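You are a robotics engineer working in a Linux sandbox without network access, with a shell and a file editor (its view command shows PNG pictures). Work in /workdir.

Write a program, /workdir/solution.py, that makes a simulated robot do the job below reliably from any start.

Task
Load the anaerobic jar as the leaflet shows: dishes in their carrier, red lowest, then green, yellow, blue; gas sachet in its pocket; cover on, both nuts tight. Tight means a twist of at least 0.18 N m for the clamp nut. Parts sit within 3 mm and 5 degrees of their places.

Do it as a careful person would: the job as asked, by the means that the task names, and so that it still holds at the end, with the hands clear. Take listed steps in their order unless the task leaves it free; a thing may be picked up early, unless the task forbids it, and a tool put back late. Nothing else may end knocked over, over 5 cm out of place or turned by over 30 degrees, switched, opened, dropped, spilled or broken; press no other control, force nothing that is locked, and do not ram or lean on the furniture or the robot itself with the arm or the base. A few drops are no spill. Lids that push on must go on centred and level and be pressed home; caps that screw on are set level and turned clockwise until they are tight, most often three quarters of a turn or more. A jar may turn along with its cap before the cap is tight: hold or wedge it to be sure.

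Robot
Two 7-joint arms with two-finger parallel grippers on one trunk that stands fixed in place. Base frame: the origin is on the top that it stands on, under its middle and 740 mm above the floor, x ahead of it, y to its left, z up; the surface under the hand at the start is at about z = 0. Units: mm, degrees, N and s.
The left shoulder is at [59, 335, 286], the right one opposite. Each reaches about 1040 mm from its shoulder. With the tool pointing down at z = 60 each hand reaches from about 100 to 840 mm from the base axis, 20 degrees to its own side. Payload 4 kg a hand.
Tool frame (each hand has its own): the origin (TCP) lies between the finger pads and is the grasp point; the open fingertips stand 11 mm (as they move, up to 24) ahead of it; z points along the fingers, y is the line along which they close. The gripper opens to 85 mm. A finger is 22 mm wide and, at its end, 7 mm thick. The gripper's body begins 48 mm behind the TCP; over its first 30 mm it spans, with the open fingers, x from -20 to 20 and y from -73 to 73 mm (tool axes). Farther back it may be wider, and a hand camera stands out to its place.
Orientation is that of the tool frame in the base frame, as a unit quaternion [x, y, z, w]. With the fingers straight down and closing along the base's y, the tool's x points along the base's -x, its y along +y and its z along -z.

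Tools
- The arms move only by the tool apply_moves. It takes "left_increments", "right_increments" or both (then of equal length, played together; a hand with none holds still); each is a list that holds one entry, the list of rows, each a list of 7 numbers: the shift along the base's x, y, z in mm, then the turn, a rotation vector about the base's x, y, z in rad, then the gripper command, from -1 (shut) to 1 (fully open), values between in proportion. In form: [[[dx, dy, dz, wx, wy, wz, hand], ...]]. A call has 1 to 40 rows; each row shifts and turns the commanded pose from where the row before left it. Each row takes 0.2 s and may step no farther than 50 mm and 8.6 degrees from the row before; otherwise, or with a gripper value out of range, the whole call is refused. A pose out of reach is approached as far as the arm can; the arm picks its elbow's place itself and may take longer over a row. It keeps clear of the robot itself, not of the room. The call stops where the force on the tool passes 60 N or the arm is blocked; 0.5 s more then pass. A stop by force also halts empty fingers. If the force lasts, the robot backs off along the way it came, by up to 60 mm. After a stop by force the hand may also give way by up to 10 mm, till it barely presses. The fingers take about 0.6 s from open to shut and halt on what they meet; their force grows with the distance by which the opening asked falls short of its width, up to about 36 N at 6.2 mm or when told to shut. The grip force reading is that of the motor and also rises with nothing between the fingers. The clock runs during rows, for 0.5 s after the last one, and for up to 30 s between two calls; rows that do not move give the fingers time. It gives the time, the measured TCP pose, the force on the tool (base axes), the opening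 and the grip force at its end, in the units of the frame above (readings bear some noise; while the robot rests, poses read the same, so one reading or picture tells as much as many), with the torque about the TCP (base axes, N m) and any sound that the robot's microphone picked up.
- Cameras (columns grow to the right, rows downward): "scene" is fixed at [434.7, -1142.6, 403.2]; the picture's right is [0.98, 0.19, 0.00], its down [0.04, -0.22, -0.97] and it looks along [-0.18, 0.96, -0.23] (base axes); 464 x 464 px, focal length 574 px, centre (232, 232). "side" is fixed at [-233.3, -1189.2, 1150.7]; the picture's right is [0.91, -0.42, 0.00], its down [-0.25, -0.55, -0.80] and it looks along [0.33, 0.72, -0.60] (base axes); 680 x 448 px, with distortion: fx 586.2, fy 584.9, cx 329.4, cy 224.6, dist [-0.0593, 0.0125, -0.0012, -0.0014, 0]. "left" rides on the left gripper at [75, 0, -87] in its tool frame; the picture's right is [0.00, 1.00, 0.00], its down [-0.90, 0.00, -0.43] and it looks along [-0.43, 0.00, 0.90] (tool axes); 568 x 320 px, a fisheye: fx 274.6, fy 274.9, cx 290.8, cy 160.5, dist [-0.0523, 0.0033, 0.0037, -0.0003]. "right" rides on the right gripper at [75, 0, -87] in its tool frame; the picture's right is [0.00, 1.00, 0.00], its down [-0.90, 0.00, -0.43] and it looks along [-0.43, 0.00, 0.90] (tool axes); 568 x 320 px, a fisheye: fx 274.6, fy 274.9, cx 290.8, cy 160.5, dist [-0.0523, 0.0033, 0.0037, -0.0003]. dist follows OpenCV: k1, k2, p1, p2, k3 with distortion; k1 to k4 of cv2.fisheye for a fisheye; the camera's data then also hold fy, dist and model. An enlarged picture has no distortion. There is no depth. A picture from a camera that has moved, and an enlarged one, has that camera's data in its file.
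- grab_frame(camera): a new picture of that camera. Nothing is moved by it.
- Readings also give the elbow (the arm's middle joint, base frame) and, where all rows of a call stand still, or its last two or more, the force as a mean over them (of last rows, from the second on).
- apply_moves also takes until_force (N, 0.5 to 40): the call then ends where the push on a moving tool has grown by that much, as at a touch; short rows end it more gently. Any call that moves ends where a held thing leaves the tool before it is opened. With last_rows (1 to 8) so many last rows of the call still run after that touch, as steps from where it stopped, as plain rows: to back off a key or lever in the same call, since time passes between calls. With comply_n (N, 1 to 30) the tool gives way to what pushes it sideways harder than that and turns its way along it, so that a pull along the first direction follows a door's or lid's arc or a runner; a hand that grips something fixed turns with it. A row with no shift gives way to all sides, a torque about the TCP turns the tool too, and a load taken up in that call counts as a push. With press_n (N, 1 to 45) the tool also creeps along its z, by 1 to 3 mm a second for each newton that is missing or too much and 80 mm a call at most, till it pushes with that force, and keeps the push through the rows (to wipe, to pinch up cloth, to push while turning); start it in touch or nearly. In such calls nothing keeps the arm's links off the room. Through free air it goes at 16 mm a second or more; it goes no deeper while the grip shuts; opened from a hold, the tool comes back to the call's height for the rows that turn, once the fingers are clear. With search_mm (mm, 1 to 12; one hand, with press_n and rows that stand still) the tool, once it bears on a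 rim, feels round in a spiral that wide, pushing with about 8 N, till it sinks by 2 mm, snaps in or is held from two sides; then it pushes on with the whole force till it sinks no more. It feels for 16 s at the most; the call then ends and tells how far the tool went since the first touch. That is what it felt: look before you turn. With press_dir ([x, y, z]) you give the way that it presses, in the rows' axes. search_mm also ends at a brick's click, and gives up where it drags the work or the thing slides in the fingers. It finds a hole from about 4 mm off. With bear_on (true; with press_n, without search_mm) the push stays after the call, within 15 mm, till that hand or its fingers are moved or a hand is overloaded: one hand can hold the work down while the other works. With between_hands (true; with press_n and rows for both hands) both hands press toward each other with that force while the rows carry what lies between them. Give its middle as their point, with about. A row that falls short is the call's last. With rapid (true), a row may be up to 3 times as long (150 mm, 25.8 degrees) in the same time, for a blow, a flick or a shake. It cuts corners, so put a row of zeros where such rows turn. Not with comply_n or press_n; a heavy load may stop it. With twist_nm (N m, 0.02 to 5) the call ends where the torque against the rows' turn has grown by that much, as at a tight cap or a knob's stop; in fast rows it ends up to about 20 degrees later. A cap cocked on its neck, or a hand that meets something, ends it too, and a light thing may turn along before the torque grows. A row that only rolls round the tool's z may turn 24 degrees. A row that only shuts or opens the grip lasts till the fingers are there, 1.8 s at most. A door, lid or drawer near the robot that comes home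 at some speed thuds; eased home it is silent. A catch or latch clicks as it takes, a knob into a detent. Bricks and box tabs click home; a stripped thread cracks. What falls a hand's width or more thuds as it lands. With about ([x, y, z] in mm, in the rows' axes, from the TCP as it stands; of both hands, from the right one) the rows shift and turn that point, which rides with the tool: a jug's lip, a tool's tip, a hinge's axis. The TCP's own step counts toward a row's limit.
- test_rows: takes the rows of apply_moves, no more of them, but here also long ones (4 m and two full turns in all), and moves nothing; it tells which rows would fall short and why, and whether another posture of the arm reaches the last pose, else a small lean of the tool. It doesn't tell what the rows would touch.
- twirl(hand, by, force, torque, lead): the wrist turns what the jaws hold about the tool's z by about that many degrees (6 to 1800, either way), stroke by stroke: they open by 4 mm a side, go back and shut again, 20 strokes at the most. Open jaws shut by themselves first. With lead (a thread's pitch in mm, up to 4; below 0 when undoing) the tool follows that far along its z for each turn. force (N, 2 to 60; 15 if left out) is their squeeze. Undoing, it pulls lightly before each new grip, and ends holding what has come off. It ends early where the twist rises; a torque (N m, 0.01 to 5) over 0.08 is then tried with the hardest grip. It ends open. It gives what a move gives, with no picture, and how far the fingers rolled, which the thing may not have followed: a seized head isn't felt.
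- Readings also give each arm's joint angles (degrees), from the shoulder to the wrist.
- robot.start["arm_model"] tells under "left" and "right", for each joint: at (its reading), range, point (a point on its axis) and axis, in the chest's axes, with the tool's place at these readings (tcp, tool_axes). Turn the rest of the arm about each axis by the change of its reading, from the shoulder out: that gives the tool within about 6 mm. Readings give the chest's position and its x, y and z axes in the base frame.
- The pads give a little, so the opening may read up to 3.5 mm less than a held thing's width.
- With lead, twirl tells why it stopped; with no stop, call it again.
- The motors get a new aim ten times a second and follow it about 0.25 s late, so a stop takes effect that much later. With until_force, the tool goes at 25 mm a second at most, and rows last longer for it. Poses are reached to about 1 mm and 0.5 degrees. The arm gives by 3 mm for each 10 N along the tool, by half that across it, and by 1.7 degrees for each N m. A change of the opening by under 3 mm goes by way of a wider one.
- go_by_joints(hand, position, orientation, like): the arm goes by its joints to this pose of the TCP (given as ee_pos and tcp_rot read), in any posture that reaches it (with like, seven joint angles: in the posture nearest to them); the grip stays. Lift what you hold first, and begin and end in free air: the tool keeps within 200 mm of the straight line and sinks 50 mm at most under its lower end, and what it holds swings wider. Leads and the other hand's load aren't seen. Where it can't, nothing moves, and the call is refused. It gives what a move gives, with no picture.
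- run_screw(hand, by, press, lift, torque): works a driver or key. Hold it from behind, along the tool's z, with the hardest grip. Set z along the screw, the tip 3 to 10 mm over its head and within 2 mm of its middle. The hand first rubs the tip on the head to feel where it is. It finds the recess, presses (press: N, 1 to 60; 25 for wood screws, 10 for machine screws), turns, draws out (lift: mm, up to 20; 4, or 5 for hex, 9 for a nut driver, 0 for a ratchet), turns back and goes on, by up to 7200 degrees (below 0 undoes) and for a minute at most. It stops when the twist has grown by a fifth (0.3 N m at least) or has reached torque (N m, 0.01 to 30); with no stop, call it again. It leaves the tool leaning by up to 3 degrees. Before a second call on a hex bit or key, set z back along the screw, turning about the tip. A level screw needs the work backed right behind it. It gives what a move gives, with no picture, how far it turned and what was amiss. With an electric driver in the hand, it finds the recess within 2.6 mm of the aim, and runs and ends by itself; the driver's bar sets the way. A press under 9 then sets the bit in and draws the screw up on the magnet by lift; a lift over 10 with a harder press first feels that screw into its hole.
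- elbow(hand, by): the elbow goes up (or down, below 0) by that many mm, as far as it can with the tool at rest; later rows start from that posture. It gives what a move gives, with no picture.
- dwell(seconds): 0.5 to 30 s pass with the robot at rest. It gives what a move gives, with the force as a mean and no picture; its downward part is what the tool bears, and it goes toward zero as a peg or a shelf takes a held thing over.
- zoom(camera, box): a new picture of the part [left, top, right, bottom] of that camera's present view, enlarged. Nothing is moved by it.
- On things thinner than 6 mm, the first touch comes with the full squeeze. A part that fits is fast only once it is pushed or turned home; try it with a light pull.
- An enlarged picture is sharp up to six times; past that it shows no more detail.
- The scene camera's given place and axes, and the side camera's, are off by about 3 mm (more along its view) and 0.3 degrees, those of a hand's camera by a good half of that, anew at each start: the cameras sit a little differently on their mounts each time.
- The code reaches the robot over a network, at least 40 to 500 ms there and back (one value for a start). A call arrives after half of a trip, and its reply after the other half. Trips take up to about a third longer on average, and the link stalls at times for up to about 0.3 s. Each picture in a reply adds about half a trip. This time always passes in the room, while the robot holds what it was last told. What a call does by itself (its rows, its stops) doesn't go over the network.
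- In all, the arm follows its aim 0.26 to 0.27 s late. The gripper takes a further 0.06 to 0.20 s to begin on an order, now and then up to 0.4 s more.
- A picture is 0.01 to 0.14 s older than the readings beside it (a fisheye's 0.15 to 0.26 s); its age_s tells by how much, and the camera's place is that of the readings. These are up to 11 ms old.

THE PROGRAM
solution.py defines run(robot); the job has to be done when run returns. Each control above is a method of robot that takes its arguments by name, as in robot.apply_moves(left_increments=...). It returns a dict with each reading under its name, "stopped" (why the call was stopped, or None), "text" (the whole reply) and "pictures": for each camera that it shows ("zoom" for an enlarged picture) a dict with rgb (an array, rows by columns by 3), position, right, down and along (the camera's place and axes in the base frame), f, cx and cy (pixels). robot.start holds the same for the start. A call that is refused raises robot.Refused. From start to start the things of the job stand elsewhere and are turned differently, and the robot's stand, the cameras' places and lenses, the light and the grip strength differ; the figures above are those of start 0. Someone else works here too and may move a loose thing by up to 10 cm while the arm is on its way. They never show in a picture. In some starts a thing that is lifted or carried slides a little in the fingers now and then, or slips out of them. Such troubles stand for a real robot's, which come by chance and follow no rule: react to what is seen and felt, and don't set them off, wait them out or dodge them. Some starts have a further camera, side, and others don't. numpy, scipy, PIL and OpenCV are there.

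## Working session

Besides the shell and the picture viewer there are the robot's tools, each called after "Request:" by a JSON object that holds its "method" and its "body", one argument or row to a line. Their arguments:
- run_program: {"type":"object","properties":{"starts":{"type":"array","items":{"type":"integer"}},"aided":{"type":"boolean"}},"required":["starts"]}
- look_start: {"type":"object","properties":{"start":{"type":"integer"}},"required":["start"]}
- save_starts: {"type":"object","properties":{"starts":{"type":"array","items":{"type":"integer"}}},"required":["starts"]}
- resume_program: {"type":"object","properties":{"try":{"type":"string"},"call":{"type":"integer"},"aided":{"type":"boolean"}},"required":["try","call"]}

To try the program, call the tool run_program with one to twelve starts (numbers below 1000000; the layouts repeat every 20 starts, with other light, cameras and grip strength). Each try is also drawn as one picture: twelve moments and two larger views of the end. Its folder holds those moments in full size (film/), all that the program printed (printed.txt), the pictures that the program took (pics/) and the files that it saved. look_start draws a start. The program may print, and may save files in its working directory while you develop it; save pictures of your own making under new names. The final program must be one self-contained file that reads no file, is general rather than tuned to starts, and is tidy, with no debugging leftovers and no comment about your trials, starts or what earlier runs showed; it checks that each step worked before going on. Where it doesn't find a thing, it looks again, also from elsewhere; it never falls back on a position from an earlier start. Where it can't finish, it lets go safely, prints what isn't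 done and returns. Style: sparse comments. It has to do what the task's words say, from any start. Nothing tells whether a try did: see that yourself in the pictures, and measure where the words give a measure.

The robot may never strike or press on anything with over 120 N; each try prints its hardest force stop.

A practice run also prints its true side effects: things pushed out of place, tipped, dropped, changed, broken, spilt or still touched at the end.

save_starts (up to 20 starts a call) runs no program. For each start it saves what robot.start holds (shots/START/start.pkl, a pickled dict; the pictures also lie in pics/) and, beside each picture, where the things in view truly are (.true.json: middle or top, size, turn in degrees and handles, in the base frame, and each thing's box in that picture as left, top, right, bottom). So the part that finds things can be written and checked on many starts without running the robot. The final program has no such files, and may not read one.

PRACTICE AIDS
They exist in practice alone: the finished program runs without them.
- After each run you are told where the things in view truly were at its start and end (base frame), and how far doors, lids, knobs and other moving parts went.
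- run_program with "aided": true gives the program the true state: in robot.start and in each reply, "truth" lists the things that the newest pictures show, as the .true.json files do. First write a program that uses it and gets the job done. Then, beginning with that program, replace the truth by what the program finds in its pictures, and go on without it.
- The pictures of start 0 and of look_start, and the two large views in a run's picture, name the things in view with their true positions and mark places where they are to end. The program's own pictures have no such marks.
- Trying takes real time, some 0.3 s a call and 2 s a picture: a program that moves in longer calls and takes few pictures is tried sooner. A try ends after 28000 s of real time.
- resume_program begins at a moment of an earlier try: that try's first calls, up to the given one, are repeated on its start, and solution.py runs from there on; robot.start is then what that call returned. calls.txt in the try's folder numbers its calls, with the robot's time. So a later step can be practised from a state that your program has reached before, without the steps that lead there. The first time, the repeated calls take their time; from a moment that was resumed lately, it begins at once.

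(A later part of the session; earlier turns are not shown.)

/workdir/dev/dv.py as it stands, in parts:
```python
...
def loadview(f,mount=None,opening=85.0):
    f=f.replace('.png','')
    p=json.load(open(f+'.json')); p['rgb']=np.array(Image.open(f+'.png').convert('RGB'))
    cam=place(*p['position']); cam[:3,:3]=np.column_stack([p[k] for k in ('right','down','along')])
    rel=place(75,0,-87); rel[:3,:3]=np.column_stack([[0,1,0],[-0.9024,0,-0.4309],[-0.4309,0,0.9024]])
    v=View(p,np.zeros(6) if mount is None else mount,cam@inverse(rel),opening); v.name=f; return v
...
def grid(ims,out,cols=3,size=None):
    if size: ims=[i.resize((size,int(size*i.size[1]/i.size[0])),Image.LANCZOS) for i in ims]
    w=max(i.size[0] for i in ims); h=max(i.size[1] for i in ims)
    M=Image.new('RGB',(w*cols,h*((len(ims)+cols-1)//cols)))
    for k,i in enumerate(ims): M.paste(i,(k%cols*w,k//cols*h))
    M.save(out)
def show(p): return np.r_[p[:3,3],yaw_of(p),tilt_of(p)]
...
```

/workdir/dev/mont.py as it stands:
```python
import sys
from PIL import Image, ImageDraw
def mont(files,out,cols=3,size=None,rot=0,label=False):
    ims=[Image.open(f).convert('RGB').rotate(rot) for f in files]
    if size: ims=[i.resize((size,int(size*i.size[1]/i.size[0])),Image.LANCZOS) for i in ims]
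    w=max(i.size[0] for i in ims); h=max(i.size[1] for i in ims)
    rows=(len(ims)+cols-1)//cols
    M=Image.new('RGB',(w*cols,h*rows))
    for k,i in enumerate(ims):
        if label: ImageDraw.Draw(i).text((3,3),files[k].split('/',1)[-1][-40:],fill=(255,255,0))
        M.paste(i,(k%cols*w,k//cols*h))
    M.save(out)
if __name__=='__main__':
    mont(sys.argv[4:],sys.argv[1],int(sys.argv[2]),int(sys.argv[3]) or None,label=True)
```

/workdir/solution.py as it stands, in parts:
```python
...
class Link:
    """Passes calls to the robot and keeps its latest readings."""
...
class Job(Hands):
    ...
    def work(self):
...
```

Request:
{"method": "run_program", "body": {
  "starts": [131,127,122,124,126,134,135,137,129,148]
}}

```text
start 131: the program ran to its end; ended at 1223 s after 740 calls; force stops 0; side effects: none; picture: runs/047_start131/film.png
truly, at the start (base frame, mm): anaerobic jar middle [331.0, -30.0, 69.0], turned -88.0 degrees; dish carrier middle [399.0, 217.0, 50.0], turned -119.0 degrees; culture dish middle [149.0, 113.0, 8.0], turned 112.0 degrees; culture dish middle [488.0, 54.0, 8.0], turned -154.0 degrees; culture dish middle [197.0, 262.0, 8.0], turned -112.0 degrees; culture dish middle [513.0, -48.0, 8.0], turned -143.0 degrees; gas sachet middle [257.0, -331.0, 53.0], turned -125.0 degrees; jar cover middle [429.0, -366.0, 18.0], turned 122.0 degrees; clamp nut middle [207.0, -21.0, 9.0], turned 15.0 degrees; clamp nut middle [218.0, -93.0, 9.0], turned 141.0 degrees; jar leaflet middle [682.0, -124.0, 133.0], turned -91.0 degrees; sachet stand middle [257.0, -331.0, 15.0], turned -125.0 degrees; float bell middle [370.0, -510.0, 18.0], turned -90.0 degrees
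truly, at the end (base frame, mm): anaerobic jar middle [331.0, -31.0, 69.0], turned -92.0 degrees; dish carrier middle [321.0, -31.0, 58.0], turned -92.0 degrees; culture dish middle [318.0, -31.0, 19.0], turned -92.0 degrees; culture dish middle [319.0, -31.0, 33.0], turned -91.0 degrees; culture dish middle [318.0, -30.0, 48.0], turned -92.0 degrees; culture dish middle [318.0, -30.0, 63.0], turned -91.0 degrees; gas sachet middle [371.0, -33.0, 56.0], turned 88.0 degrees; jar cover middle [332.0, -31.0, 136.0], turned 88.0 degrees; clamp nut middle [334.0, 52.0, 136.0], turned -90.0 degrees; clamp nut middle [329.0, -113.0, 136.0], turned -122.0 degrees; sachet stand middle [257.0, -331.0, 15.0], turned -125.0 degrees; float bell middle [370.0, -510.0, 18.0], turned -90.0 degrees; silicone bung middle [290.0, -590.0, 16.0], turned -90.0 degrees
Trying again: the red dish does not sit right.
Trying again: the carrier did not come to its seat.
The first nut is tight at 0.30 N m.
The second nut is tight at 0.38 N m.
The jar is loaded and closed.

start 127: the program ran to its end; ended at 1219 s after 746 calls; force stops 0; side effects: none; picture: runs/047_start127/film.png
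truly, at the start (base frame, mm): anaerobic jar middle [360.0, 50.0, 69.0], turned -90.0 degrees; dish carrier middle [431.0, 220.0, 50.0], turned 3.0 degrees; culture dish middle [275.0, 277.0, 8.0], turned 104.0 degrees; culture dish middle [58.0, 125.0, 8.0], turned -154.0 degrees; culture dish middle [533.0, 133.0, 8.0], turned 176.0 degrees; culture dish middle [201.0, -67.0, 8.0], turned -167.0 degrees; gas sachet middle [201.0, -202.0, 53.0], turned -115.0 degrees; jar cover middle [429.0, -189.0, 18.0], turned -62.0 degrees; clamp nut middle [200.0, 74.0, 9.0], turned 85.0 degrees; clamp nut middle [215.0, 345.0, 9.0], turned 88.0 degrees; jar leaflet middle [694.0, -72.0, 133.0], turned -85.0 degrees
truly, at the end (base frame, mm): anaerobic jar middle [360.0, 53.0, 69.0], turned -91.0 degrees; dish carrier middle [350.0, 52.0, 58.0], turned -92.0 degrees; culture dish middle [347.0, 53.0, 19.0], turned -92.0 degrees; culture dish middle [346.0, 51.0, 33.0], turned -93.0 degrees; culture dish middle [347.0, 51.0, 48.0], turned -93.0 degrees; culture dish middle [347.0, 52.0, 63.0], turned -93.0 degrees; gas sachet middle [399.0, 50.0, 56.0], turned -91.0 degrees; jar cover middle [361.0, 53.0, 136.0], turned -91.0 degrees; clamp nut middle [358.0, -30.0, 136.0], turned 89.0 degrees; clamp nut middle [362.0, 136.0, 136.0], turned 69.0 degrees; float bell middle [370.0, -410.0, 18.0], turned -90.0 degrees; silicone bung middle [290.0, -490.0, 16.0], turned -90.0 degrees; fermentation flask middle [340.0, -650.0, 83.0], turned -90.0 degrees; sachet stand middle [201.0, -202.0, 15.0], turned -115.0 degrees
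Trying again: the red dish is not where it was expected.
The first nut is tight at 0.38 N m.
The second nut is tight at 0.31 N m.
The jar is loaded and closed.

start 122: the program ran to its end; ended at 1438 s after 785 calls; force stops 0; side effects: none; picture: runs/047_start122/film.png
truly, at the start (base frame, mm): anaerobic jar middle [381.0, -76.0, 69.0], turned 176.0 degrees; dish carrier middle [79.0, 151.0, 50.0], turned 147.0 degrees; culture dish middle [128.0, 18.0, 8.0], turned 98.0 degrees; culture dish middle [165.0, -124.0, 8.0], turned 162.0 degrees; culture dish middle [307.0, 241.0, 8.0], turned -67.0 degrees; culture dish middle [82.0, -218.0, 8.0], turned 55.0 degrees; gas sachet middle [246.0, -272.0, 53.0], turned -75.0 degrees; jar cover middle [391.0, -283.0, 18.0], turned -98.0 degrees; clamp nut middle [167.0, -216.0, 9.0], turned 100.0 degrees; clamp nut middle [365.0, 140.0, 9.0], turned -137.0 degrees; jar leaflet middle [639.0, -40.0, 133.0], turned -94.0 degrees; sachet stand middle [246.0, -272.0, 15.0], turned -75.0 degrees; float bell middle [320.0, -510.0, 18.0], turned -90.0 degrees; airlock leaflet middle [619.0, -620.0, 133.0], turned -90.0 degrees
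truly, at the end (base frame, mm): anaerobic jar middle [384.0, -73.0, 69.0], turned 173.0 degrees; dish carrier middle [385.0, -61.0, 58.0], turned 174.0 degrees; culture dish middle [386.0, -58.0, 19.0], turned 173.0 degrees; culture dish middle [385.0, -58.0, 33.0], turned 173.0 degrees; culture dish middle [386.0, -58.0, 48.0], turned 173.0 degrees; culture dish middle [386.0, -58.0, 63.0], turned 174.0 degrees; gas sachet middle [378.0, -111.0, 56.0], turned -7.0 degrees; jar cover middle [383.0, -73.0, 136.0], turned -7.0 degrees; clamp nut middle [466.0, -83.0, 136.0], turned 141.0 degrees; clamp nut middle [301.0, -63.0, 136.0], turned 24.0 degrees; float bell middle [320.0, -510.0, 18.0], turned -90.0 degrees; sachet stand middle [246.0, -272.0, 15.0], turned -75.0 degrees; silicone bung middle [240.0, -590.0, 16.0], turned -90.0 degrees
Trying again: the blue dish is not where it was expected.
The first nut is tight at 0.55 N m.
The second nut is tight at 0.32 N m.
The jar is loaded and closed.

start 124: the program ran to its end; ended at 1553 s after 761 calls; force stops 0; side effects: none; picture: runs/047_start124/film.png
truly, at the start (base frame, mm): anaerobic jar middle [444.0, 69.0, 69.0], turned 177.0 degrees; dish carrier middle [137.0, 145.0, 50.0], turned -59.0 degrees; culture dish middle [329.0, 217.0, 8.0], turned 3.0 degrees; culture dish middle [448.0, 292.0, 8.0], turned 42.0 degrees; culture dish middle [318.0, 362.0, 8.0], turned 97.0 degrees; culture dish middle [156.0, -28.0, 8.0], turned -137.0 degrees; gas sachet middle [208.0, -176.0, 53.0], turned -101.0 degrees; jar cover middle [426.0, -163.0, 18.0], turned 109.0 degrees; clamp nut middle [264.0, 88.0, 9.0], turned -8.0 degrees; clamp nut middle [312.0, 147.0, 9.0],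 turned -50.0 degrees; jar leaflet middle [694.0, 80.0, 133.0], turned -96.0 degrees; sachet stand middle [208.0, -176.0, 15.0], turned -101.0 degrees
truly, at the end (base frame, mm): anaerobic jar middle [449.0, 69.0, 69.0], turned 174.0 degrees; dish carrier middle [450.0, 79.0, 58.0], turned 174.0 degrees; culture dish middle [451.0, 82.0, 19.0], turned 174.0 degrees; culture dish middle [452.0, 82.0, 33.0], turned 174.0 degrees; culture dish middle [450.0, 81.0, 48.0], turned 174.0 degrees; culture dish middle [451.0, 82.0, 63.0], turned 174.0 degrees; gas sachet middle [445.0, 29.0, 56.0], turned 174.0 degrees; jar cover middle [450.0, 68.0, 136.0], turned -6.0 degrees; clamp nut middle [366.0, 77.0, 136.0], turned 171.0 degrees; clamp nut middle [531.0, 60.0, 136.0], turned -116.0 degrees; silicone bung middle [290.0, -440.0, 16.0], turned -90.0 degrees; float bell middle [370.0, -360.0, 18.0], turned -90.0 degrees; fermentation flask middle [340.0, -600.0, 83.0], turned -90.0 degrees
Trying again: the second nut did not find its stud.
Trying again: the second nut did not find its stud.
The first nut is tight at 0.35 N m.
The second nut is tight at 0.35 N m.
The jar is loaded and closed.

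start 126: the program ran to its end; ended at 1242 s after 725 calls; force stops 0; side effects: none; picture: runs/047_start126/film.png
truly, at the start (base frame, mm): anaerobic jar middle [436.0, 204.0, 69.0], turned -51.0 degrees; dish carrier middle [264.0, 359.0, 50.0], turned 11.0 degrees; culture dish middle [151.0, 437.0, 8.0], turned 20.0 degrees; culture dish middle [433.0, 425.0, 8.0], turned -145.0 degrees; culture dish middle [134.0, 233.0, 8.0], turned -165.0 degrees; culture dish middle [186.0, 45.0, 8.0], turned 10.0 degrees; gas sachet middle [290.0, -204.0, 53.0], turned -93.0 degrees; jar cover middle [448.0, -175.0, 18.0], turned -176.0 degrees; clamp nut middle [176.0, -31.0, 9.0], turned 61.0 degrees; clamp nut middle [458.0, 5.0, 9.0], turned 52.0 degrees; sachet stand middle [290.0, -204.0, 15.0], turned -93.0 degrees; jar leaflet middle [703.0, 42.0, 133.0], turned -91.0 degrees
truly, at the end (base frame, mm): anaerobic jar middle [435.0, 205.0, 69.0], turned -51.0 degrees; dish carrier middle [427.0, 198.0, 58.0], turned -51.0 degrees; culture dish middle [425.0, 195.0, 19.0], turned -51.0 degrees; culture dish middle [424.0, 196.0, 33.0], turned -51.0 degrees; culture dish middle [424.0, 197.0, 48.0], turned -50.0 degrees; culture dish middle [424.0, 196.0, 63.0], turned -52.0 degrees; gas sachet middle [465.0, 230.0, 56.0], turned -51.0 degrees; jar cover middle [435.0, 206.0, 136.0], turned -51.0 degrees; clamp nut middle [487.0, 141.0, 136.0], turned -159.0 degrees; clamp nut middle [383.0, 270.0, 136.0], turned -136.0 degrees; silicone bung middle [290.0, -440.0, 16.0], turned -90.0 degrees; float bell middle [370.0, -360.0, 18.0], turned -90.0 degrees; fermentation flask middle [340.0, -600.0, 83.0], turned -90.0 degrees; sachet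 stand middle [290.0, -204.0, 15.0], turned -93.0 degrees
The first nut is tight at 0.46 N m.
The second nut is tight at 0.30 N m.
The jar is loaded and closed.

start 134: the program ran to its end; ended at 1567 s after 918 calls; force stops 0; side effects: none; picture: runs/047_start134/film.png
truly, at the start (base frame, mm): anaerobic jar middle [425.0, 134.0, 69.0], turned -89.0 degrees; dish carrier middle [210.0, 377.0, 50.0], turned -37.0 degrees; culture dish middle [464.0, 342.0, 8.0], turned 102.0 degrees; culture dish middle [326.0, 336.0, 8.0], turned -19.0 degrees; culture dish middle [594.0, 514.0, 8.0], turned 52.0 degrees; culture dish middle [34.0, 158.0, 8.0], turned -38.0 degrees; gas sachet middle [146.0, 197.0, 53.0], turned -107.0 degrees; jar cover middle [228.0, -81.0, 18.0], turned -126.0 degrees; clamp nut middle [195.0, 141.0, 9.0], turned -117.0 degrees; clamp nut middle [274.0, 191.0, 9.0], turned 128.0 degrees; jar leaflet middle [575.0, -116.0, 133.0], turned -128.0 degrees; sachet stand middle [146.0, 197.0, 15.0], turned -107.0 degrees
truly, at the end (base frame, mm): anaerobic jar middle [424.0, 135.0, 69.0], turned -92.0 degrees; dish carrier middle [414.0, 135.0, 58.0], turned -92.0 degrees; culture dish middle [410.0, 135.0, 19.0], turned -92.0 degrees; culture dish middle [411.0, 134.0, 33.0], turned -92.0 degrees; culture dish middle [411.0, 134.0, 48.0], turned -92.0 degrees; culture dish middle [412.0, 135.0, 63.0], turned -92.0 degrees; gas sachet middle [464.0, 133.0, 56.0], turned -93.0 degrees; jar cover middle [425.0, 134.0, 136.0], turned -92.0 degrees; clamp nut middle [421.0, 52.0, 136.0], turned 29.0 degrees; clamp nut middle [428.0, 218.0, 136.0], turned 110.0 degrees; airlock leaflet middle [211.0, -452.0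, 133.0], turned -135.0 degrees
Trying again: the yellow dish slipped out of the fingers.
Trying again: the fingers did not close on the blue dish.
Trying again: the right hand has no way there.
Trying again: the right hand has no way there.
Trying again: no grip takes the blue dish to its place.
Trying again: the right hand has no way there.
Trying again: the right hand has no way there.
The first nut is tight at 0.38 N m.
The second nut is tight at 0.30 N m.
The jar is loaded and closed.

start 135: the program ran to its end; ended at 1175 s after 690 calls; force stops 0; side effects: none; picture: runs/047_start135/film.png
truly, at the start (base frame, mm): anaerobic jar middle [381.0, 25.0, 69.0], turned 112.0 degrees; dish carrier middle [331.0, 423.0, 50.0], turned 180.0 degrees; culture dish middle [507.0, 219.0, 8.0], turned -23.0 degrees; culture dish middle [292.0, 224.0, 8.0], turned -54.0 degrees; culture dish middle [219.0, 44.0, 8.0], turned 61.0 degrees; culture dish middle [164.0, 166.0, 8.0], turned -114.0 degrees; gas sachet middle [168.0, -191.0, 53.0], turned -58.0 degrees; jar cover middle [383.0, -237.0, 18.0], turned 27.0 degrees; clamp nut middle [220.0, 255.0, 9.0], turned 16.0 degrees; clamp nut middle [148.0, -51.0, 9.0], turned -97.0 degrees; jar leaflet middle [672.0, 14.0, 133.0], turned -90.0 degrees; sachet stand middle [168.0, -191.0, 15.0], turned -58.0 degrees
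truly, at the end (base frame, mm): anaerobic jar middle [381.0, 26.0, 69.0], turned 109.0 degrees; dish carrier middle [392.0, 30.0, 58.0], turned 109.0 degrees; culture dish middle [395.0, 31.0, 19.0], turned 109.0 degrees; culture dish middle [395.0, 29.0, 33.0], turned 110.0 degrees; culture dish middle [396.0, 30.0, 48.0], turned 110.0 degrees; culture dish middle [396.0, 31.0, 63.0], turned 109.0 degrees; gas sachet middle [345.0, 15.0, 56.0], turned -71.0 degrees; jar cover middle [382.0, 27.0, 136.0], turned 109.0 degrees; clamp nut middle [355.0, 105.0, 136.0], turned 101.0 degrees; clamp nut middle [408.0, -52.0, 136.0], turned 84.0 degrees; float bell middle [320.0, -410.0, 18.0], turned -90.0 degrees; silicone bung middle [240.0, -490.0, 16.0], turned -90.0 degrees; fermentation flask middle [290.0, -650.0, 83.0], turned -90.0 degrees
The first nut is tight at 0.34 N m.
The second nut is tight at 0.37 N m.
The jar is loaded and closed.

start 137: the program ran to its end; ended at 1262 s after 795 calls; force stops 0; side effects: none; picture: runs/047_start137/film.png
truly, at the start (base frame, mm): anaerobic jar middle [449.0, -83.0, 69.0], turned -173.0 degrees; dish carrier middle [404.0, 321.0, 50.0], turned -78.0 degrees; culture dish middle [208.0, 411.0, 8.0], turned -125.0 degrees; culture dish middle [288.0, -47.0, 8.0], turned 90.0 degrees; culture dish middle [268.0, 205.0, 8.0], turned -89.0 degrees; culture dish middle [62.0, -112.0, 8.0], turned -34.0 degrees; gas sachet middle [299.0, -164.0, 53.0], turned -103.0 degrees; jar cover middle [461.0, -306.0, 18.0], turned -83.0 degrees; clamp nut middle [391.0, 221.0, 9.0], turned -22.0 degrees; clamp nut middle [178.0, -295.0, 9.0], turned 102.0 degrees; jar leaflet middle [682.0, -107.0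, 133.0], turned -88.0 degrees; sachet stand middle [299.0, -164.0, 15.0], turned -103.0 degrees
truly, at the end (base frame, mm): anaerobic jar middle [452.0, -82.0, 69.0], turned -174.0 degrees; dish carrier middle [452.0, -72.0, 58.0], turned -173.0 degrees; culture dish middle [452.0, -69.0, 19.0], turned -174.0 degrees; culture dish middle [451.0, -70.0, 33.0], turned -174.0 degrees; culture dish middle [451.0, -70.0, 48.0], turned -173.0 degrees; culture dish middle [450.0, -69.0, 63.0], turned -174.0 degrees; gas sachet middle [457.0, -120.0, 56.0], turned 6.0 degrees; jar cover middle [452.0, -81.0, 136.0], turned 6.0 degrees; clamp nut middle [369.0, -91.0, 136.0], turned -87.0 degrees; clamp nut middle [534.0, -73.0, 136.0], turned 158.0 degrees; float bell middle [370.0, -460.0, 18.0], turned -90.0 degrees; silicone bung middle [290.0, -540.0, 16.0], turned -90.0 degrees
Trying again: the left arm met something; stopped in row 4 (left hand): the arm was blocked; the commanded pose is now the measured one.
Trying again: the fingers did not close on the red dish.
The first nut is tight at 0.42 N m.
The second nut is tight at 0.33 N m.
The jar is loaded and closed.

start 129: the program ran to its end; ended at 1090 s after 634 calls; force stops 0; side effects: none; picture: runs/047_start129/film.png
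truly, at the start (base frame, mm): anaerobic jar middle [459.0, 85.0, 69.0], turned -95.0 degrees; dish carrier middle [314.0, 145.0, 50.0], turned -174.0 degrees; culture dish middle [430.0, 397.0, 8.0], turned -60.0 degrees; culture dish middle [456.0, 279.0, 8.0], turned -91.0 degrees; culture dish middle [221.0, 267.0, 8.0], turned -174.0 degrees; culture dish middle [286.0, -32.0, 8.0], turned 1.0 degrees; gas sachet middle [272.0, -183.0, 53.0], turned -84.0 degrees; jar cover middle [438.0, -171.0, 18.0], turned -104.0 degrees; clamp nut middle [170.0, 74.0, 9.0], turned 157.0 degrees; clamp nut middle [222.0, -74.0, 9.0], turned 86.0 degrees; jar leaflet middle [654.0, 29.0, 133.0], turned -90.0 degrees; sachet stand middle [272.0, -183.0, 15.0], turned -84.0 degrees; float bell middle [370.0, -360.0, 18.0], turned -90.0 degrees
truly, at the end (base frame, mm): anaerobic jar middle [462.0, 85.0, 69.0], turned -95.0 degrees; dish carrier middle [451.0, 86.0, 58.0], turned -94.0 degrees; culture dish middle [448.0, 87.0, 19.0], turned -94.0 degrees; culture dish middle [448.0, 86.0, 33.0], turned -94.0 degrees; culture dish middle [448.0, 86.0, 48.0], turned -95.0 degrees; culture dish middle [446.0, 86.0, 63.0], turned -94.0 degrees; gas sachet middle [501.0, 82.0, 56.0], turned -95.0 degrees; jar cover middle [463.0, 84.0, 136.0], turned -95.0 degrees; clamp nut middle [469.0, 167.0, 136.0], turned -19.0 degrees; clamp nut middle [455.0, 2.0, 136.0], turned -167.0 degrees; silicone bung middle [290.0, -440.0, 16.0], turned -90.0 degrees; float bell middle [370.0, -360.0, 18.0], turned -90.0 degrees; fermentation flask middle [340.0, -600.0, 83.0], turned -90.0 degrees; sachet stand middle [272.0, -183.0, 15.0], turned -84.0 degrees
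The first nut is tight at 0.42 N m.
The second nut is tight at 0.31 N m.
The jar is loaded and closed.

start 148: the program ran to its end; ended at 1286 s after 743 calls; force stops 0; side effects: none; picture: runs/047_start148/film.png
truly, at the start (base frame, mm): anaerobic jar middle [300.0, 86.0, 69.0], turned -93.0 degrees; dish carrier middle [467.0, 100.0, 50.0], turned -48.0 degrees; culture dish middle [305.0, 292.0, 8.0], turned 2.0 degrees; culture dish middle [101.0, 8.0, 8.0], turned -153.0 degrees; culture dish middle [166.0, 308.0, 8.0], turned 153.0 degrees; culture dish middle [206.0, -60.0, 8.0], turned -78.0 degrees; gas sachet middle [182.0, -232.0, 53.0], turned -122.0 degrees; jar cover middle [394.0, -191.0, 18.0], turned 59.0 degrees; clamp nut middle [185.0, 219.0, 9.0], turned -126.0 degrees; clamp nut middle [117.0, -82.0, 9.0], turned -166.0 degrees; jar leaflet middle [662.0, 60.0, 133.0], turned -88.0 degrees
truly, at the end (base frame, mm): anaerobic jar middle [300.0, 88.0, 69.0], turned -95.0 degrees; dish carrier middle [289.0, 89.0, 58.0], turned -95.0 degrees; culture dish middle [287.0, 88.0, 19.0], turned -95.0 degrees; culture dish middle [287.0, 88.0, 33.0], turned -95.0 degrees; culture dish middle [284.0, 88.0, 48.0], turned -95.0 degrees; culture dish middle [285.0, 88.0, 63.0], turned -95.0 degrees; gas sachet middle [340.0, 84.0, 56.0], turned 86.0 degrees; jar cover middle [301.0, 88.0, 136.0], turned 85.0 degrees; clamp nut middle [307.0, 171.0, 136.0], turned 36.0 degrees; clamp nut middle [294.0, 5.0, 136.0], turned -71.0 degrees; float bell middle [320.0, -410.0, 18.0], turned -90.0 degrees; silicone bung middle [240.0, -490.0, 16.0], turned -90.0 degrees; fermentation flask middle [290.0, -650.0, 83.0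], turned -90.0 degrees; sachet stand middle [182.0, -232.0, 15.0], turned -122.0 degrees
The first nut is tight at 0.38 N m.
The second nut is tight at 0.32 N m.
The jar is loaded and closed.
```

```bash
cd /workdir/dev; cmp ../solution.py final_v3.py && cmp ../solution.py ../runs/047_start148/solution.py && echo same; python3 - <<'E'
import numpy as np
# jar, carrier, 4 dishes, sachet, cover, nuts (x,y,yaw)
E={131:[(331,-31,-92),(321,-31,-92),(318,-31),(319,-31),(318,-30),(318,-30),(371,-33,88),(332,-31,88),(334,52),(329,-113)],
127:[(360,53,-91),(350,52,-92),(347,53),(346,51),(347,51),(347,52),(399,50,-91),(361,53,-91),(358,-30),(362,136)],
122:[(384,-73,173),(385,-61,174),(386,-58),(385,-58),(386,-58),(386,-58),(378,-111,-7),(383,-73,-7),(466,-83),(301,-63)],
124:[(449,69,174),(450,79,174),(451,82),(452,82),(450,81),(451,82),(445,29,174),(450,68,-6),(366,77),(531,60)],
126:[(435,205,-51),(427,198,-51),(425,195),(424,196),(424,197),(424,196),(465,230,-51),(435,206,-51),(487,141),(383,270)],
134:[(424,135,-92),(414,135,-92),(410,135),(411,134),(411,134),(412,135),(464,133,-93),(425,134,-92),(421,52),(428,218)],
135:[(381,26,109),(392,30,109),(395,31),(395,29),(396,30),(396,31),(345,15,-71),(382,27,109),(355,105),(408,-52)],
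137:[(452,-82,-174),(452,-72,-173),(452,-69),(451,-70),(451,-70),(450,-69),(457,-120,6),(452,-81,6),(369,-91),(534,-73)],
129:[(462,85,-95),(451,86,-94),(448,87),(448,86),(448,86),(446,86),(501,82,-95),(463,84,-95),(469,167),(455,2)],
148:[(300,88,-95),(289,89,-95),(287,88),(287,88),(284,88),(285,88),(340,84,86),(301,88,85),(307,171),(294,5)]}
want=[(0,-11),*[(0,-14.2)]*4,(0,39),(0,0),(83,0),(83,0)]
for s,r in E.items():
    x,y,a=r[0]; c,n=np.cos(np.radians(a)),np.sin(np.radians(a)); out=[]
    for k,(p,w) in enumerate(zip(r[1:],want)):
        d=np.array([c*(p[0]-x)+n*(p[1]-y),-n*(p[0]-x)+c*(p[1]-y)])
        if k>=7: d[0]=abs(d[0])
        out.append(np.linalg.norm(d-w))
    print(s,np.round(out,1),'turn',[abs((p[2]-a+90)%180-90) for p in r[1:] if len(p)==3])
E
awk '{print}' ../runs/047_start137/calls.txt | grep -i -n "block\|stop" | head
```

```text
same
131 [1.1 1.3 2.2 1.3 1.3 1.2 1.  0.1 1.3] turn [0, 0, 0]
127 [1.6 1.2 2.3 2.5 1.7 2.3 1.  0.6 0.6] turn [1, 0, 0]
122 [1.1 0.9 1.2 0.9 0.9 1.4 1.  0.4 0.6] turn [1, 0, 0]
124 [1.  1.2 1.9 2.2 1.2 1.2 1.4 0.8 0.6] turn [0, 0, 0]
126 [0.6 1.5 0.1 0.9 0.1 0.6 1.  0.6 0.5] turn [0, 0, 0]
134 [1.1 0.5 1.9 1.9 2.2 1.2 1.4 0.1 1.1] turn [0, 1, 0]
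135 [0.7 0.7 1.7 1.7 1.6 1.9 1.4 1.1 0.5] turn [0, 0, 0]
137 [1.5 1.9 2.2 2.2 1.2 1.2 1.  0.6 0.6] turn [1, 0, 0]
129 [0.1 0.8 0.3 0.3 1.9 0.4 1.4 0.7 0.4] turn [1, 0, 0]
148 [0.1 1.7 1.7 2.2 1.5 1.3 1.  0.4 1.3] turn [0, 1, 0]
```

View /workdir/runs/047_start134/film.png

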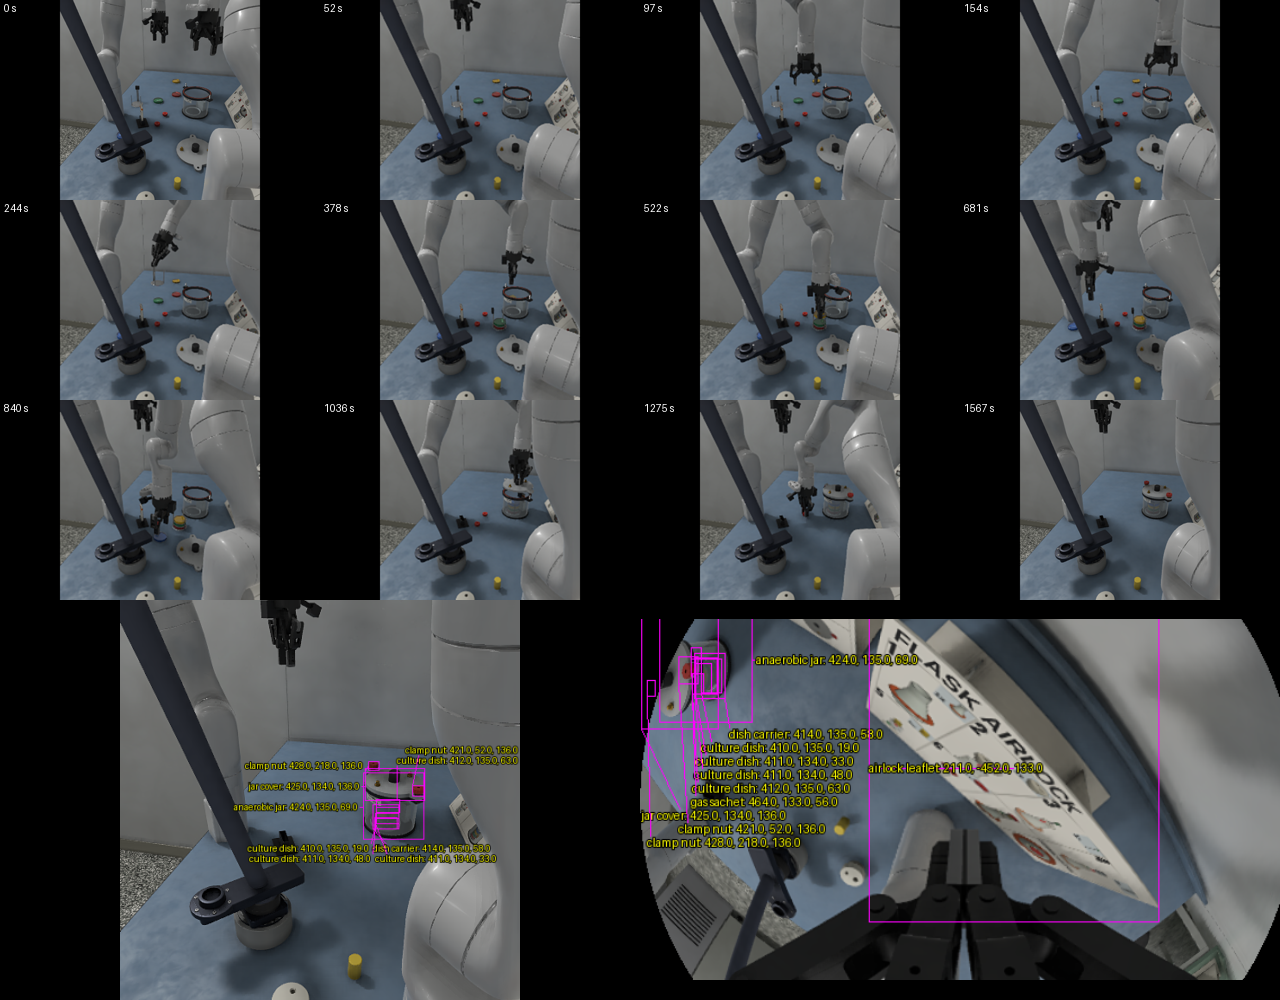

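View /workdir/runs/047_start137/film.png

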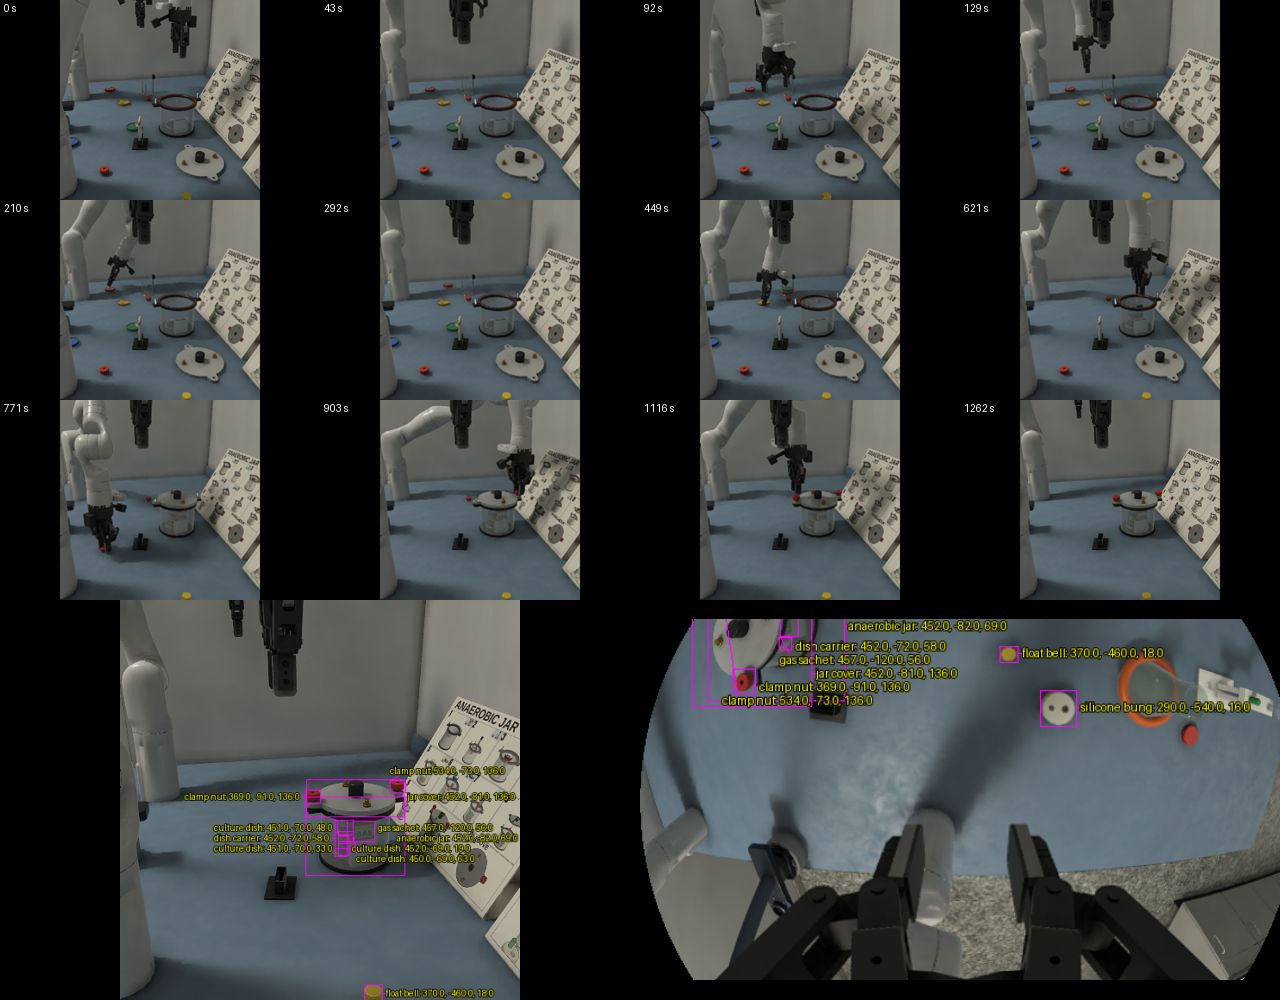

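```bash
cd /workdir/dev; head -3 ../runs/047_start137/calls.txt; awk '$2>165 && $2<300' ../runs/047_start137/calls.txt | cut -c1-110 | tr '\n' ';' | cut -c1-4500; echo; cat /tmp/sel.py; ls ../runs/047_start137/pics | grep png | head -70 | tr '\n' ' '; grep -n "met something" -B8 -A3 ../solution.py
```

```text
1 1.4 s apply_moves
2 3.2 s apply_moves
3 12.8 s go_by_joints
123 166.0 s elbow;124 167.2 s apply_moves;125 167.3 s test_rows;126 168.2 s apply_moves;127 170.0 s apply_moves;128 171.8 s apply_moves;129 174.0 s apply_moves;130 177.5 s apply_moves;131 177.6 s zoom;132 178.0 s test_rows;133 181.2 s apply_moves;134 182.6 s apply_moves;135 182.7 s zoom;136 183.2 s test_rows;137 186.4 s apply_moves;138 188.0 s elbow;139 189.6 s apply_moves;140 189.7 s zoom;141 191.2 s test_rows;142 194.6 s apply_moves;143 196.8 s apply_moves;144 198.7 s apply_moves;145 200.1 s elbow;146 201.3 s apply_moves;147 201.4 s test_rows;148 202.5 s apply_moves;149 204.3 s apply_moves;150 206.2 s apply_moves;151 208.7 s apply_moves;152 208.8 s zoom;153 210.0 s apply_moves;154 211.6 s apply_moves;155 212.8 s apply_moves;156 214.6 s apply_moves;157 215.6 s apply_moves;158 215.8 s test_rows;159 219.6 s apply_moves;160 220.8 s elbow;161 222.1 s apply_moves;162 222.4 s test_rows;163 223.8 s elbow;164 227.2 s apply_moves;165 229.8 s apply_moves;166 229.9 s zoom;167 232.1 s apply_moves;168 233.3 s apply_moves;169 234.8 s apply_moves;170 236.4 s apply_moves;171 237.8 s apply_moves;172 238.6 s test_rows;173 242.1 s apply_moves;174 244.2 s apply_moves;175 246.6 s apply_moves;176 246.7 s zoom;177 247.9 s apply_moves;178 249.5 s apply_moves;179 250.8 s apply_moves;180 252.2 s apply_moves;181 253.6 s apply_moves;182 260.2 s apply_moves;183 260.4 s test_rows;184 261.4 s apply_moves;185 263.4 s apply_moves;186 265.5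 s apply_moves;187 267.5 s apply_moves;188 269.5 s apply_moves;189 271.4 s apply_moves;190 272.6 s apply_moves;191 272.7 s grab_frame;192 272.9 s test_rows;193 273.7 s apply_moves;194 275.1 s apply_moves;195 276.6 s apply_moves;196 277.8 s apply_moves;197 279.0 s apply_moves;198 279.1 s grab_frame;199 279.2 s test_rows;200 280.7 s apply_moves;201 283.5 s apply_moves;202 283.6 s grab_frame;203 283.8 s test_rows;204 286.6 s apply_moves;205 288.0 s apply_moves;206 288.1 s grab_frame;207 288.3 s test_rows;208 289.9 s apply_moves;209 292.0 s apply_moves;210 294.2 s apply_moves;211 295.6 s apply_moves;212 296.8 s apply_moves;213 297.0 s test_rows;214 297.9 s elbow;215 298.8 s apply_moves;216 299.7 s elbow;

import sys,glob,os
sys.path.insert(0,'/workdir/dev')
from mont import mont
d,a,b,cols,size,out=sys.argv[1],int(sys.argv[2]),int(sys.argv[3]),int(sys.argv[4]),int(sys.argv[5]),sys.argv[6]
fs=sorted(glob.glob(d+'/pics/*_zoom.png'),key=lambda f:int(os.path.basename(f).split('_')[0]))
print(len(fs)); mont(fs[a:b],out,cols,size,label=True)
000_left.png 000_right.png 000_scene.png 000_side.png 014_left.png 022_left.png 028_left.png 035_left.png 051_right.png 061_right.png 067_right.png 074_right.png 078_zoom.png 081_zoom.png 085_zoom.png 090_zoom.png 096_zoom.png 100_zoom.png 113_zoom.png 116_zoom.png 120_zoom.png 124_zoom.png 130_zoom.png 135_zoom.png 139_zoom.png 156_zoom.png 160_zoom.png 166_zoom.png 179_zoom.png 195_zoom.png 206_zoom.png 223_left.png 231_left.png 235_left.png 239_left.png 259_right.png 269_right.png 273_right.png 278_right.png 292_zoom.png 298_zoom.png 310_zoom.png 313_zoom.png 325_zoom.png 329_zoom.png 340_zoom.png 343_zoom.png 355_zoom.png 358_zoom.png 368_zoom.png 376_zoom.png 389_zoom.png 392_zoom.png 404_zoom.png 408_zoom.png 419_zoom.png 428_zoom.png 438_zoom.png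 441_zoom.png 452_zoom.png 455_zoom.png 466_zoom.png 469_zoom.png 478_zoom.png 482_zoom.png 494_zoom.png 504_zoom.png 507_zoom.png 517_zoom.png 521_zoom.png 1204-        if load and arm.opening < load.grip.width - 6:
1205-            self.write_off(load)
1206-            raise Trouble(f"the {load.name} slipped out of the fingers")
1207-
1208-    def go(self, arm, poses, **options):
1209-        stopped = arm.follow(poses, **options)
1210-        self.check_load(arm)
1211-        if stopped:
1212:            raise Trouble(f"the {arm.side} arm met something; {stopped}")
1213-
1214-    def glide(self, arm, goal):
1215-        way = self.route(arm, goal)
```

```bash
cd /workdir/dev; cat > t33.py <<'E'
from dv import *
ims=[]
for d in sorted(glob.glob('../runs/047_*')):
    best=(0,None)
    for f in sorted(glob.glob(d+'/pics/*_zoom.png')):
        im=np.array(Image.open(f).convert('RGB').resize((200,200))).astype(float)[30:170,30:170]; r,g,b=im.transpose(2,0,1)
        n=[((r>1.7*g)&(r>1.5*b)).sum(),((g>1.3*r)&(g>1.15*b)).sum(),((r>1.8*b)&(g>1.6*b)&(r<1.5*g)).sum(),((b>1.8*r)&(b>1.3*g)).sum()]
        if min(n)>best[0]: best=(min(n),f)
    im=Image.open(best[1]).convert('RGB'); ImageDraw.Draw(im).text((2,2),best[1][-26:],fill=(255,255,0)); ims.append(im)
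grid(ims,'/tmp/m.png',5,380)
E
python3 t33.py
```

```text
(no output)
```

View /tmp/m.png

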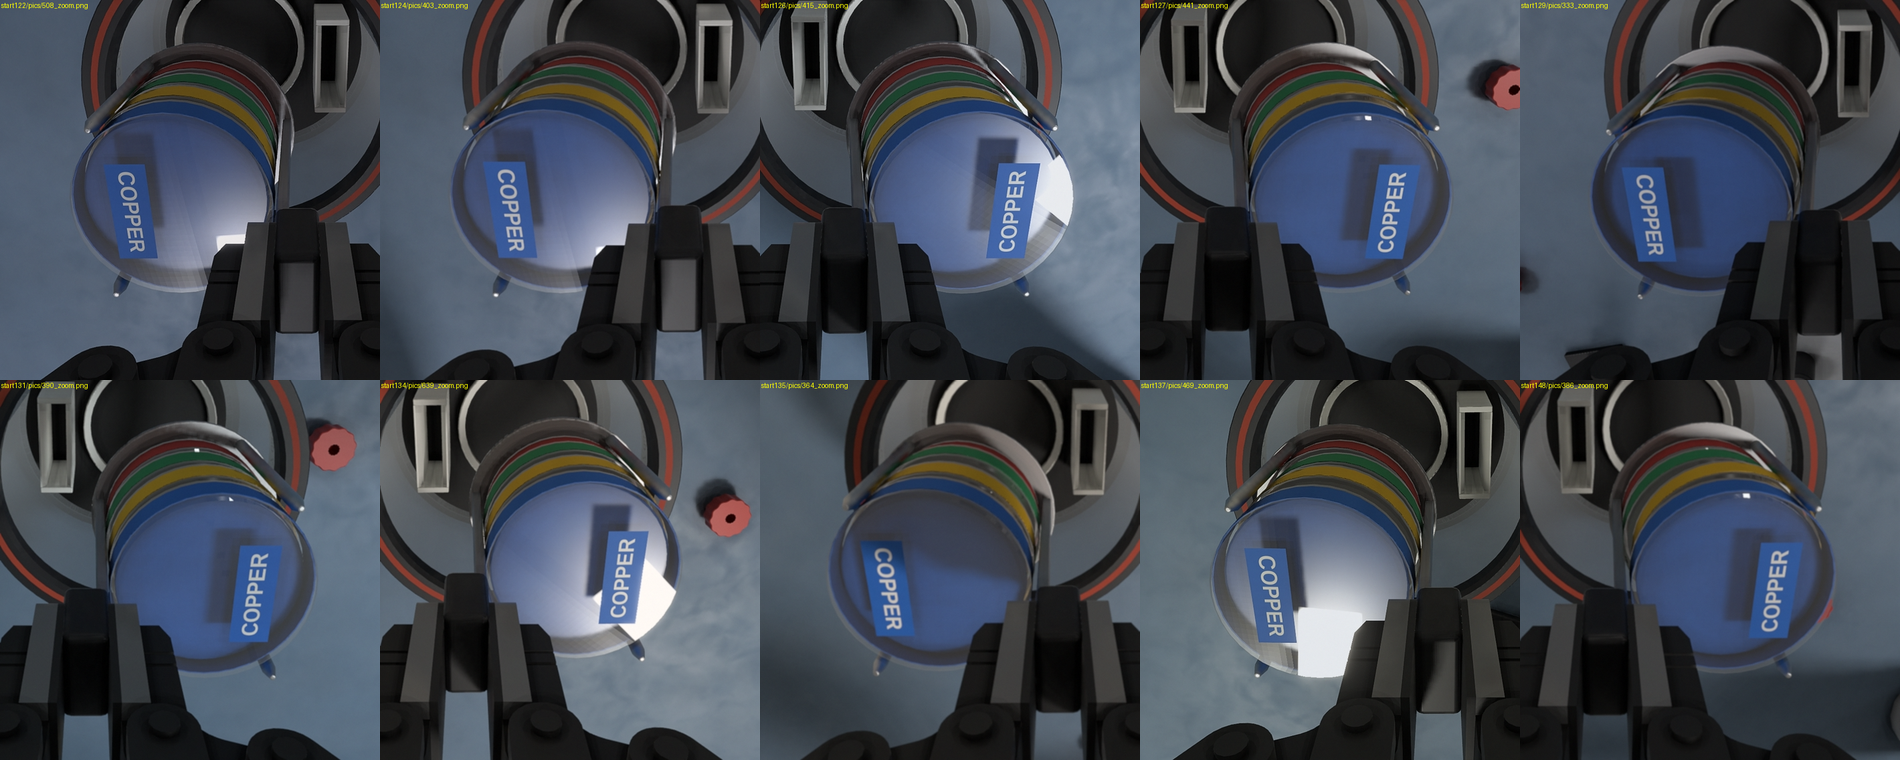

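```bash
cd /workdir/dev; python3 /tmp/sel.py ../runs/047_start137 12 22 5 380 /tmp/n.png; python3 - <<'E'
from dv import *
for p in (139,156,160,166,179,195,206):
    v=loadview(f'../runs/047_start137/pics/{p}_zoom'); print(p,show(v.tool))
E
```

```text
71
139 [445.69 -73.56 222.92 -59.79 180.  ]
156 [443.45 -71.57 222.16 -60.33 180.  ]
160 [ 463.08  -83.01  221.94 -179.59  179.79]
166 [442.58 -93.64 222.86  60.09 180.  ]
179 [214.11 411.15  71.21 175.13 152.26]
195 [282.78 395.07  66.89 120.43 152.21]
206 [ 282.01  402.06   72.02 -120.16  165.99]
```

View /tmp/n.png

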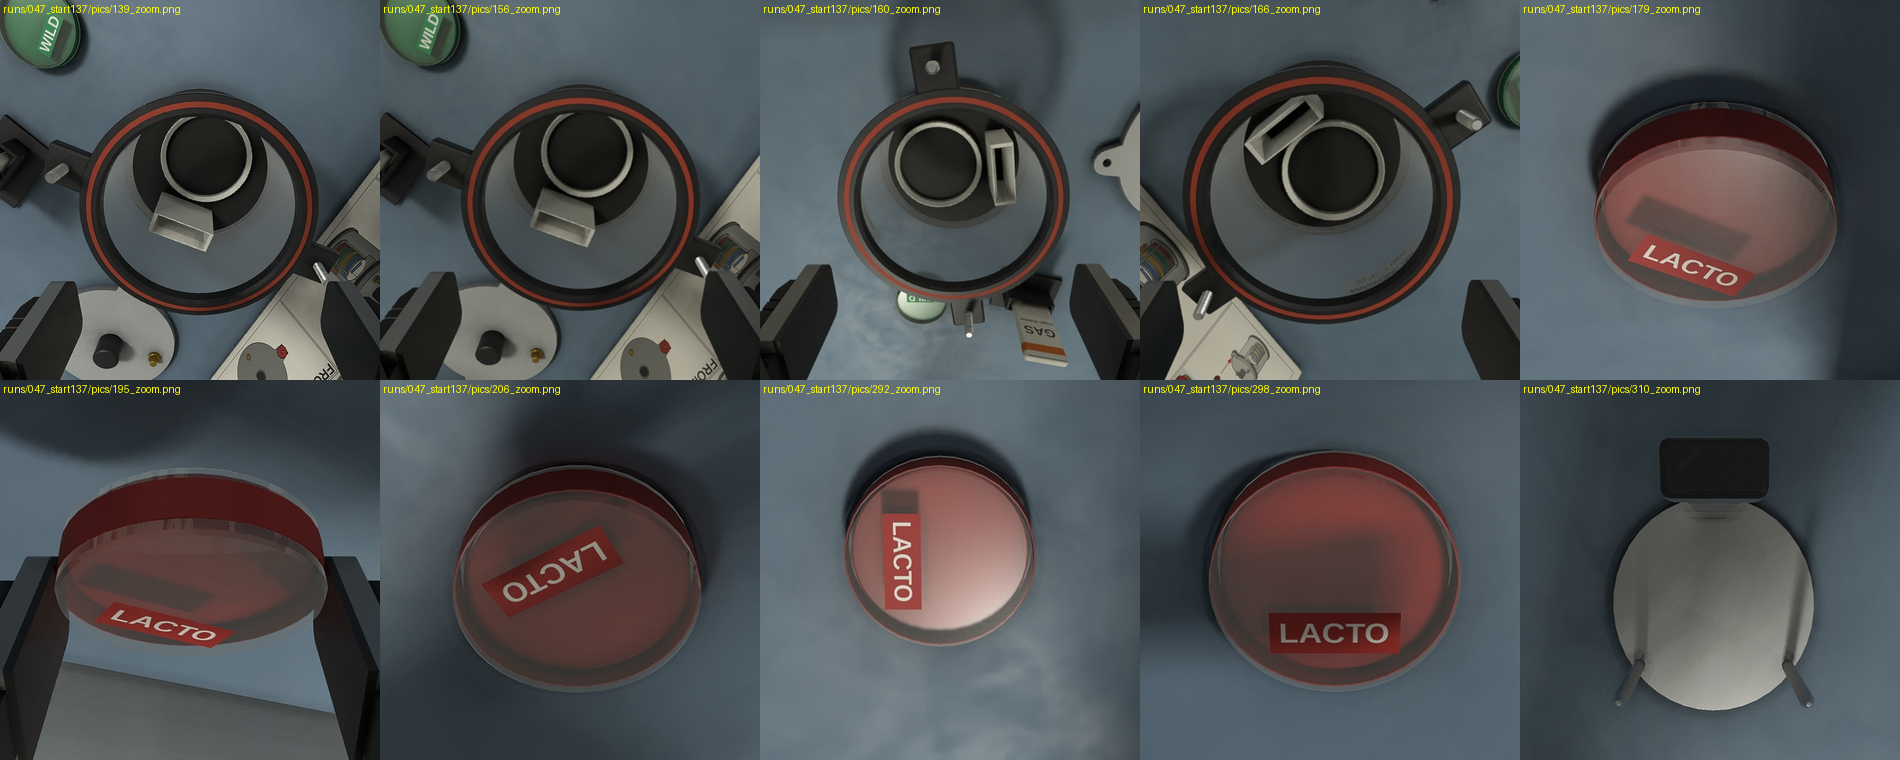

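```bash
cd /workdir/dev; grep -n "class Link" -A22 final_v3.py; cat final_v3.py > ../solution.py; cat >> ../solution.py <<'E'


class Enough(BaseException):
    pass


_call, _count = Link.call, [0]


def _logged(self, name, **arguments):
    reply = _call(self, name, **arguments)
    _count[0] += 1
    if name not in ("test_rows", "zoom", "grab_frame"):
        print(_count[0], name, reply.get("time"), reply.get("left_ee_pos"), reply.get("left_joint angles"), reply.get("left_elbow"), reply.get("left_ft_force"), reply.get("left_width"), "R", reply.get("right_ee_pos"), reply.get("stopped"))
        if reply.get("stopped") and "blocked" in reply["stopped"]:
            print(reply["text"], arguments)
            self.robot.grab_frame(camera="scene")
        if (reply.get("time") or 0) > 258:
            raise Enough
    return reply


Link.call = _logged


def run(robot):
    try:
        Job(robot).work()
    except Enough:
        pass
E
```

```text
797:class Link:
798-    """Passes calls to the robot and keeps its latest readings."""
799-
800-    def __init__(self, robot):
801-        self.robot, self.reply, self.state = robot, robot.start, dict(robot.start)
802-
803-    def call(self, name, **arguments):
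804-        try:
805-            self.reply = getattr(self.robot, name)(**arguments)
806-        except self.robot.Refused as refusal:
807-            raise Trouble(f"{name} was refused: {refusal}") from None
808-        self.state.update(self.reply)
809-        return self.reply
810-
811-
812-# ---------------------------------------------------------------- the bench from above
813-
814-SHADES = ("bench", "red", "green", "yellow", "blue", "plain", "dark", "printed")
815-ROBOT_COLUMNS = [((0, 0), 45), ((60, 332), 55), ((60, -332), 55)]
816-CHARTED_HEIGHT = 330.0
817-
818-
819-def shades(view):
```

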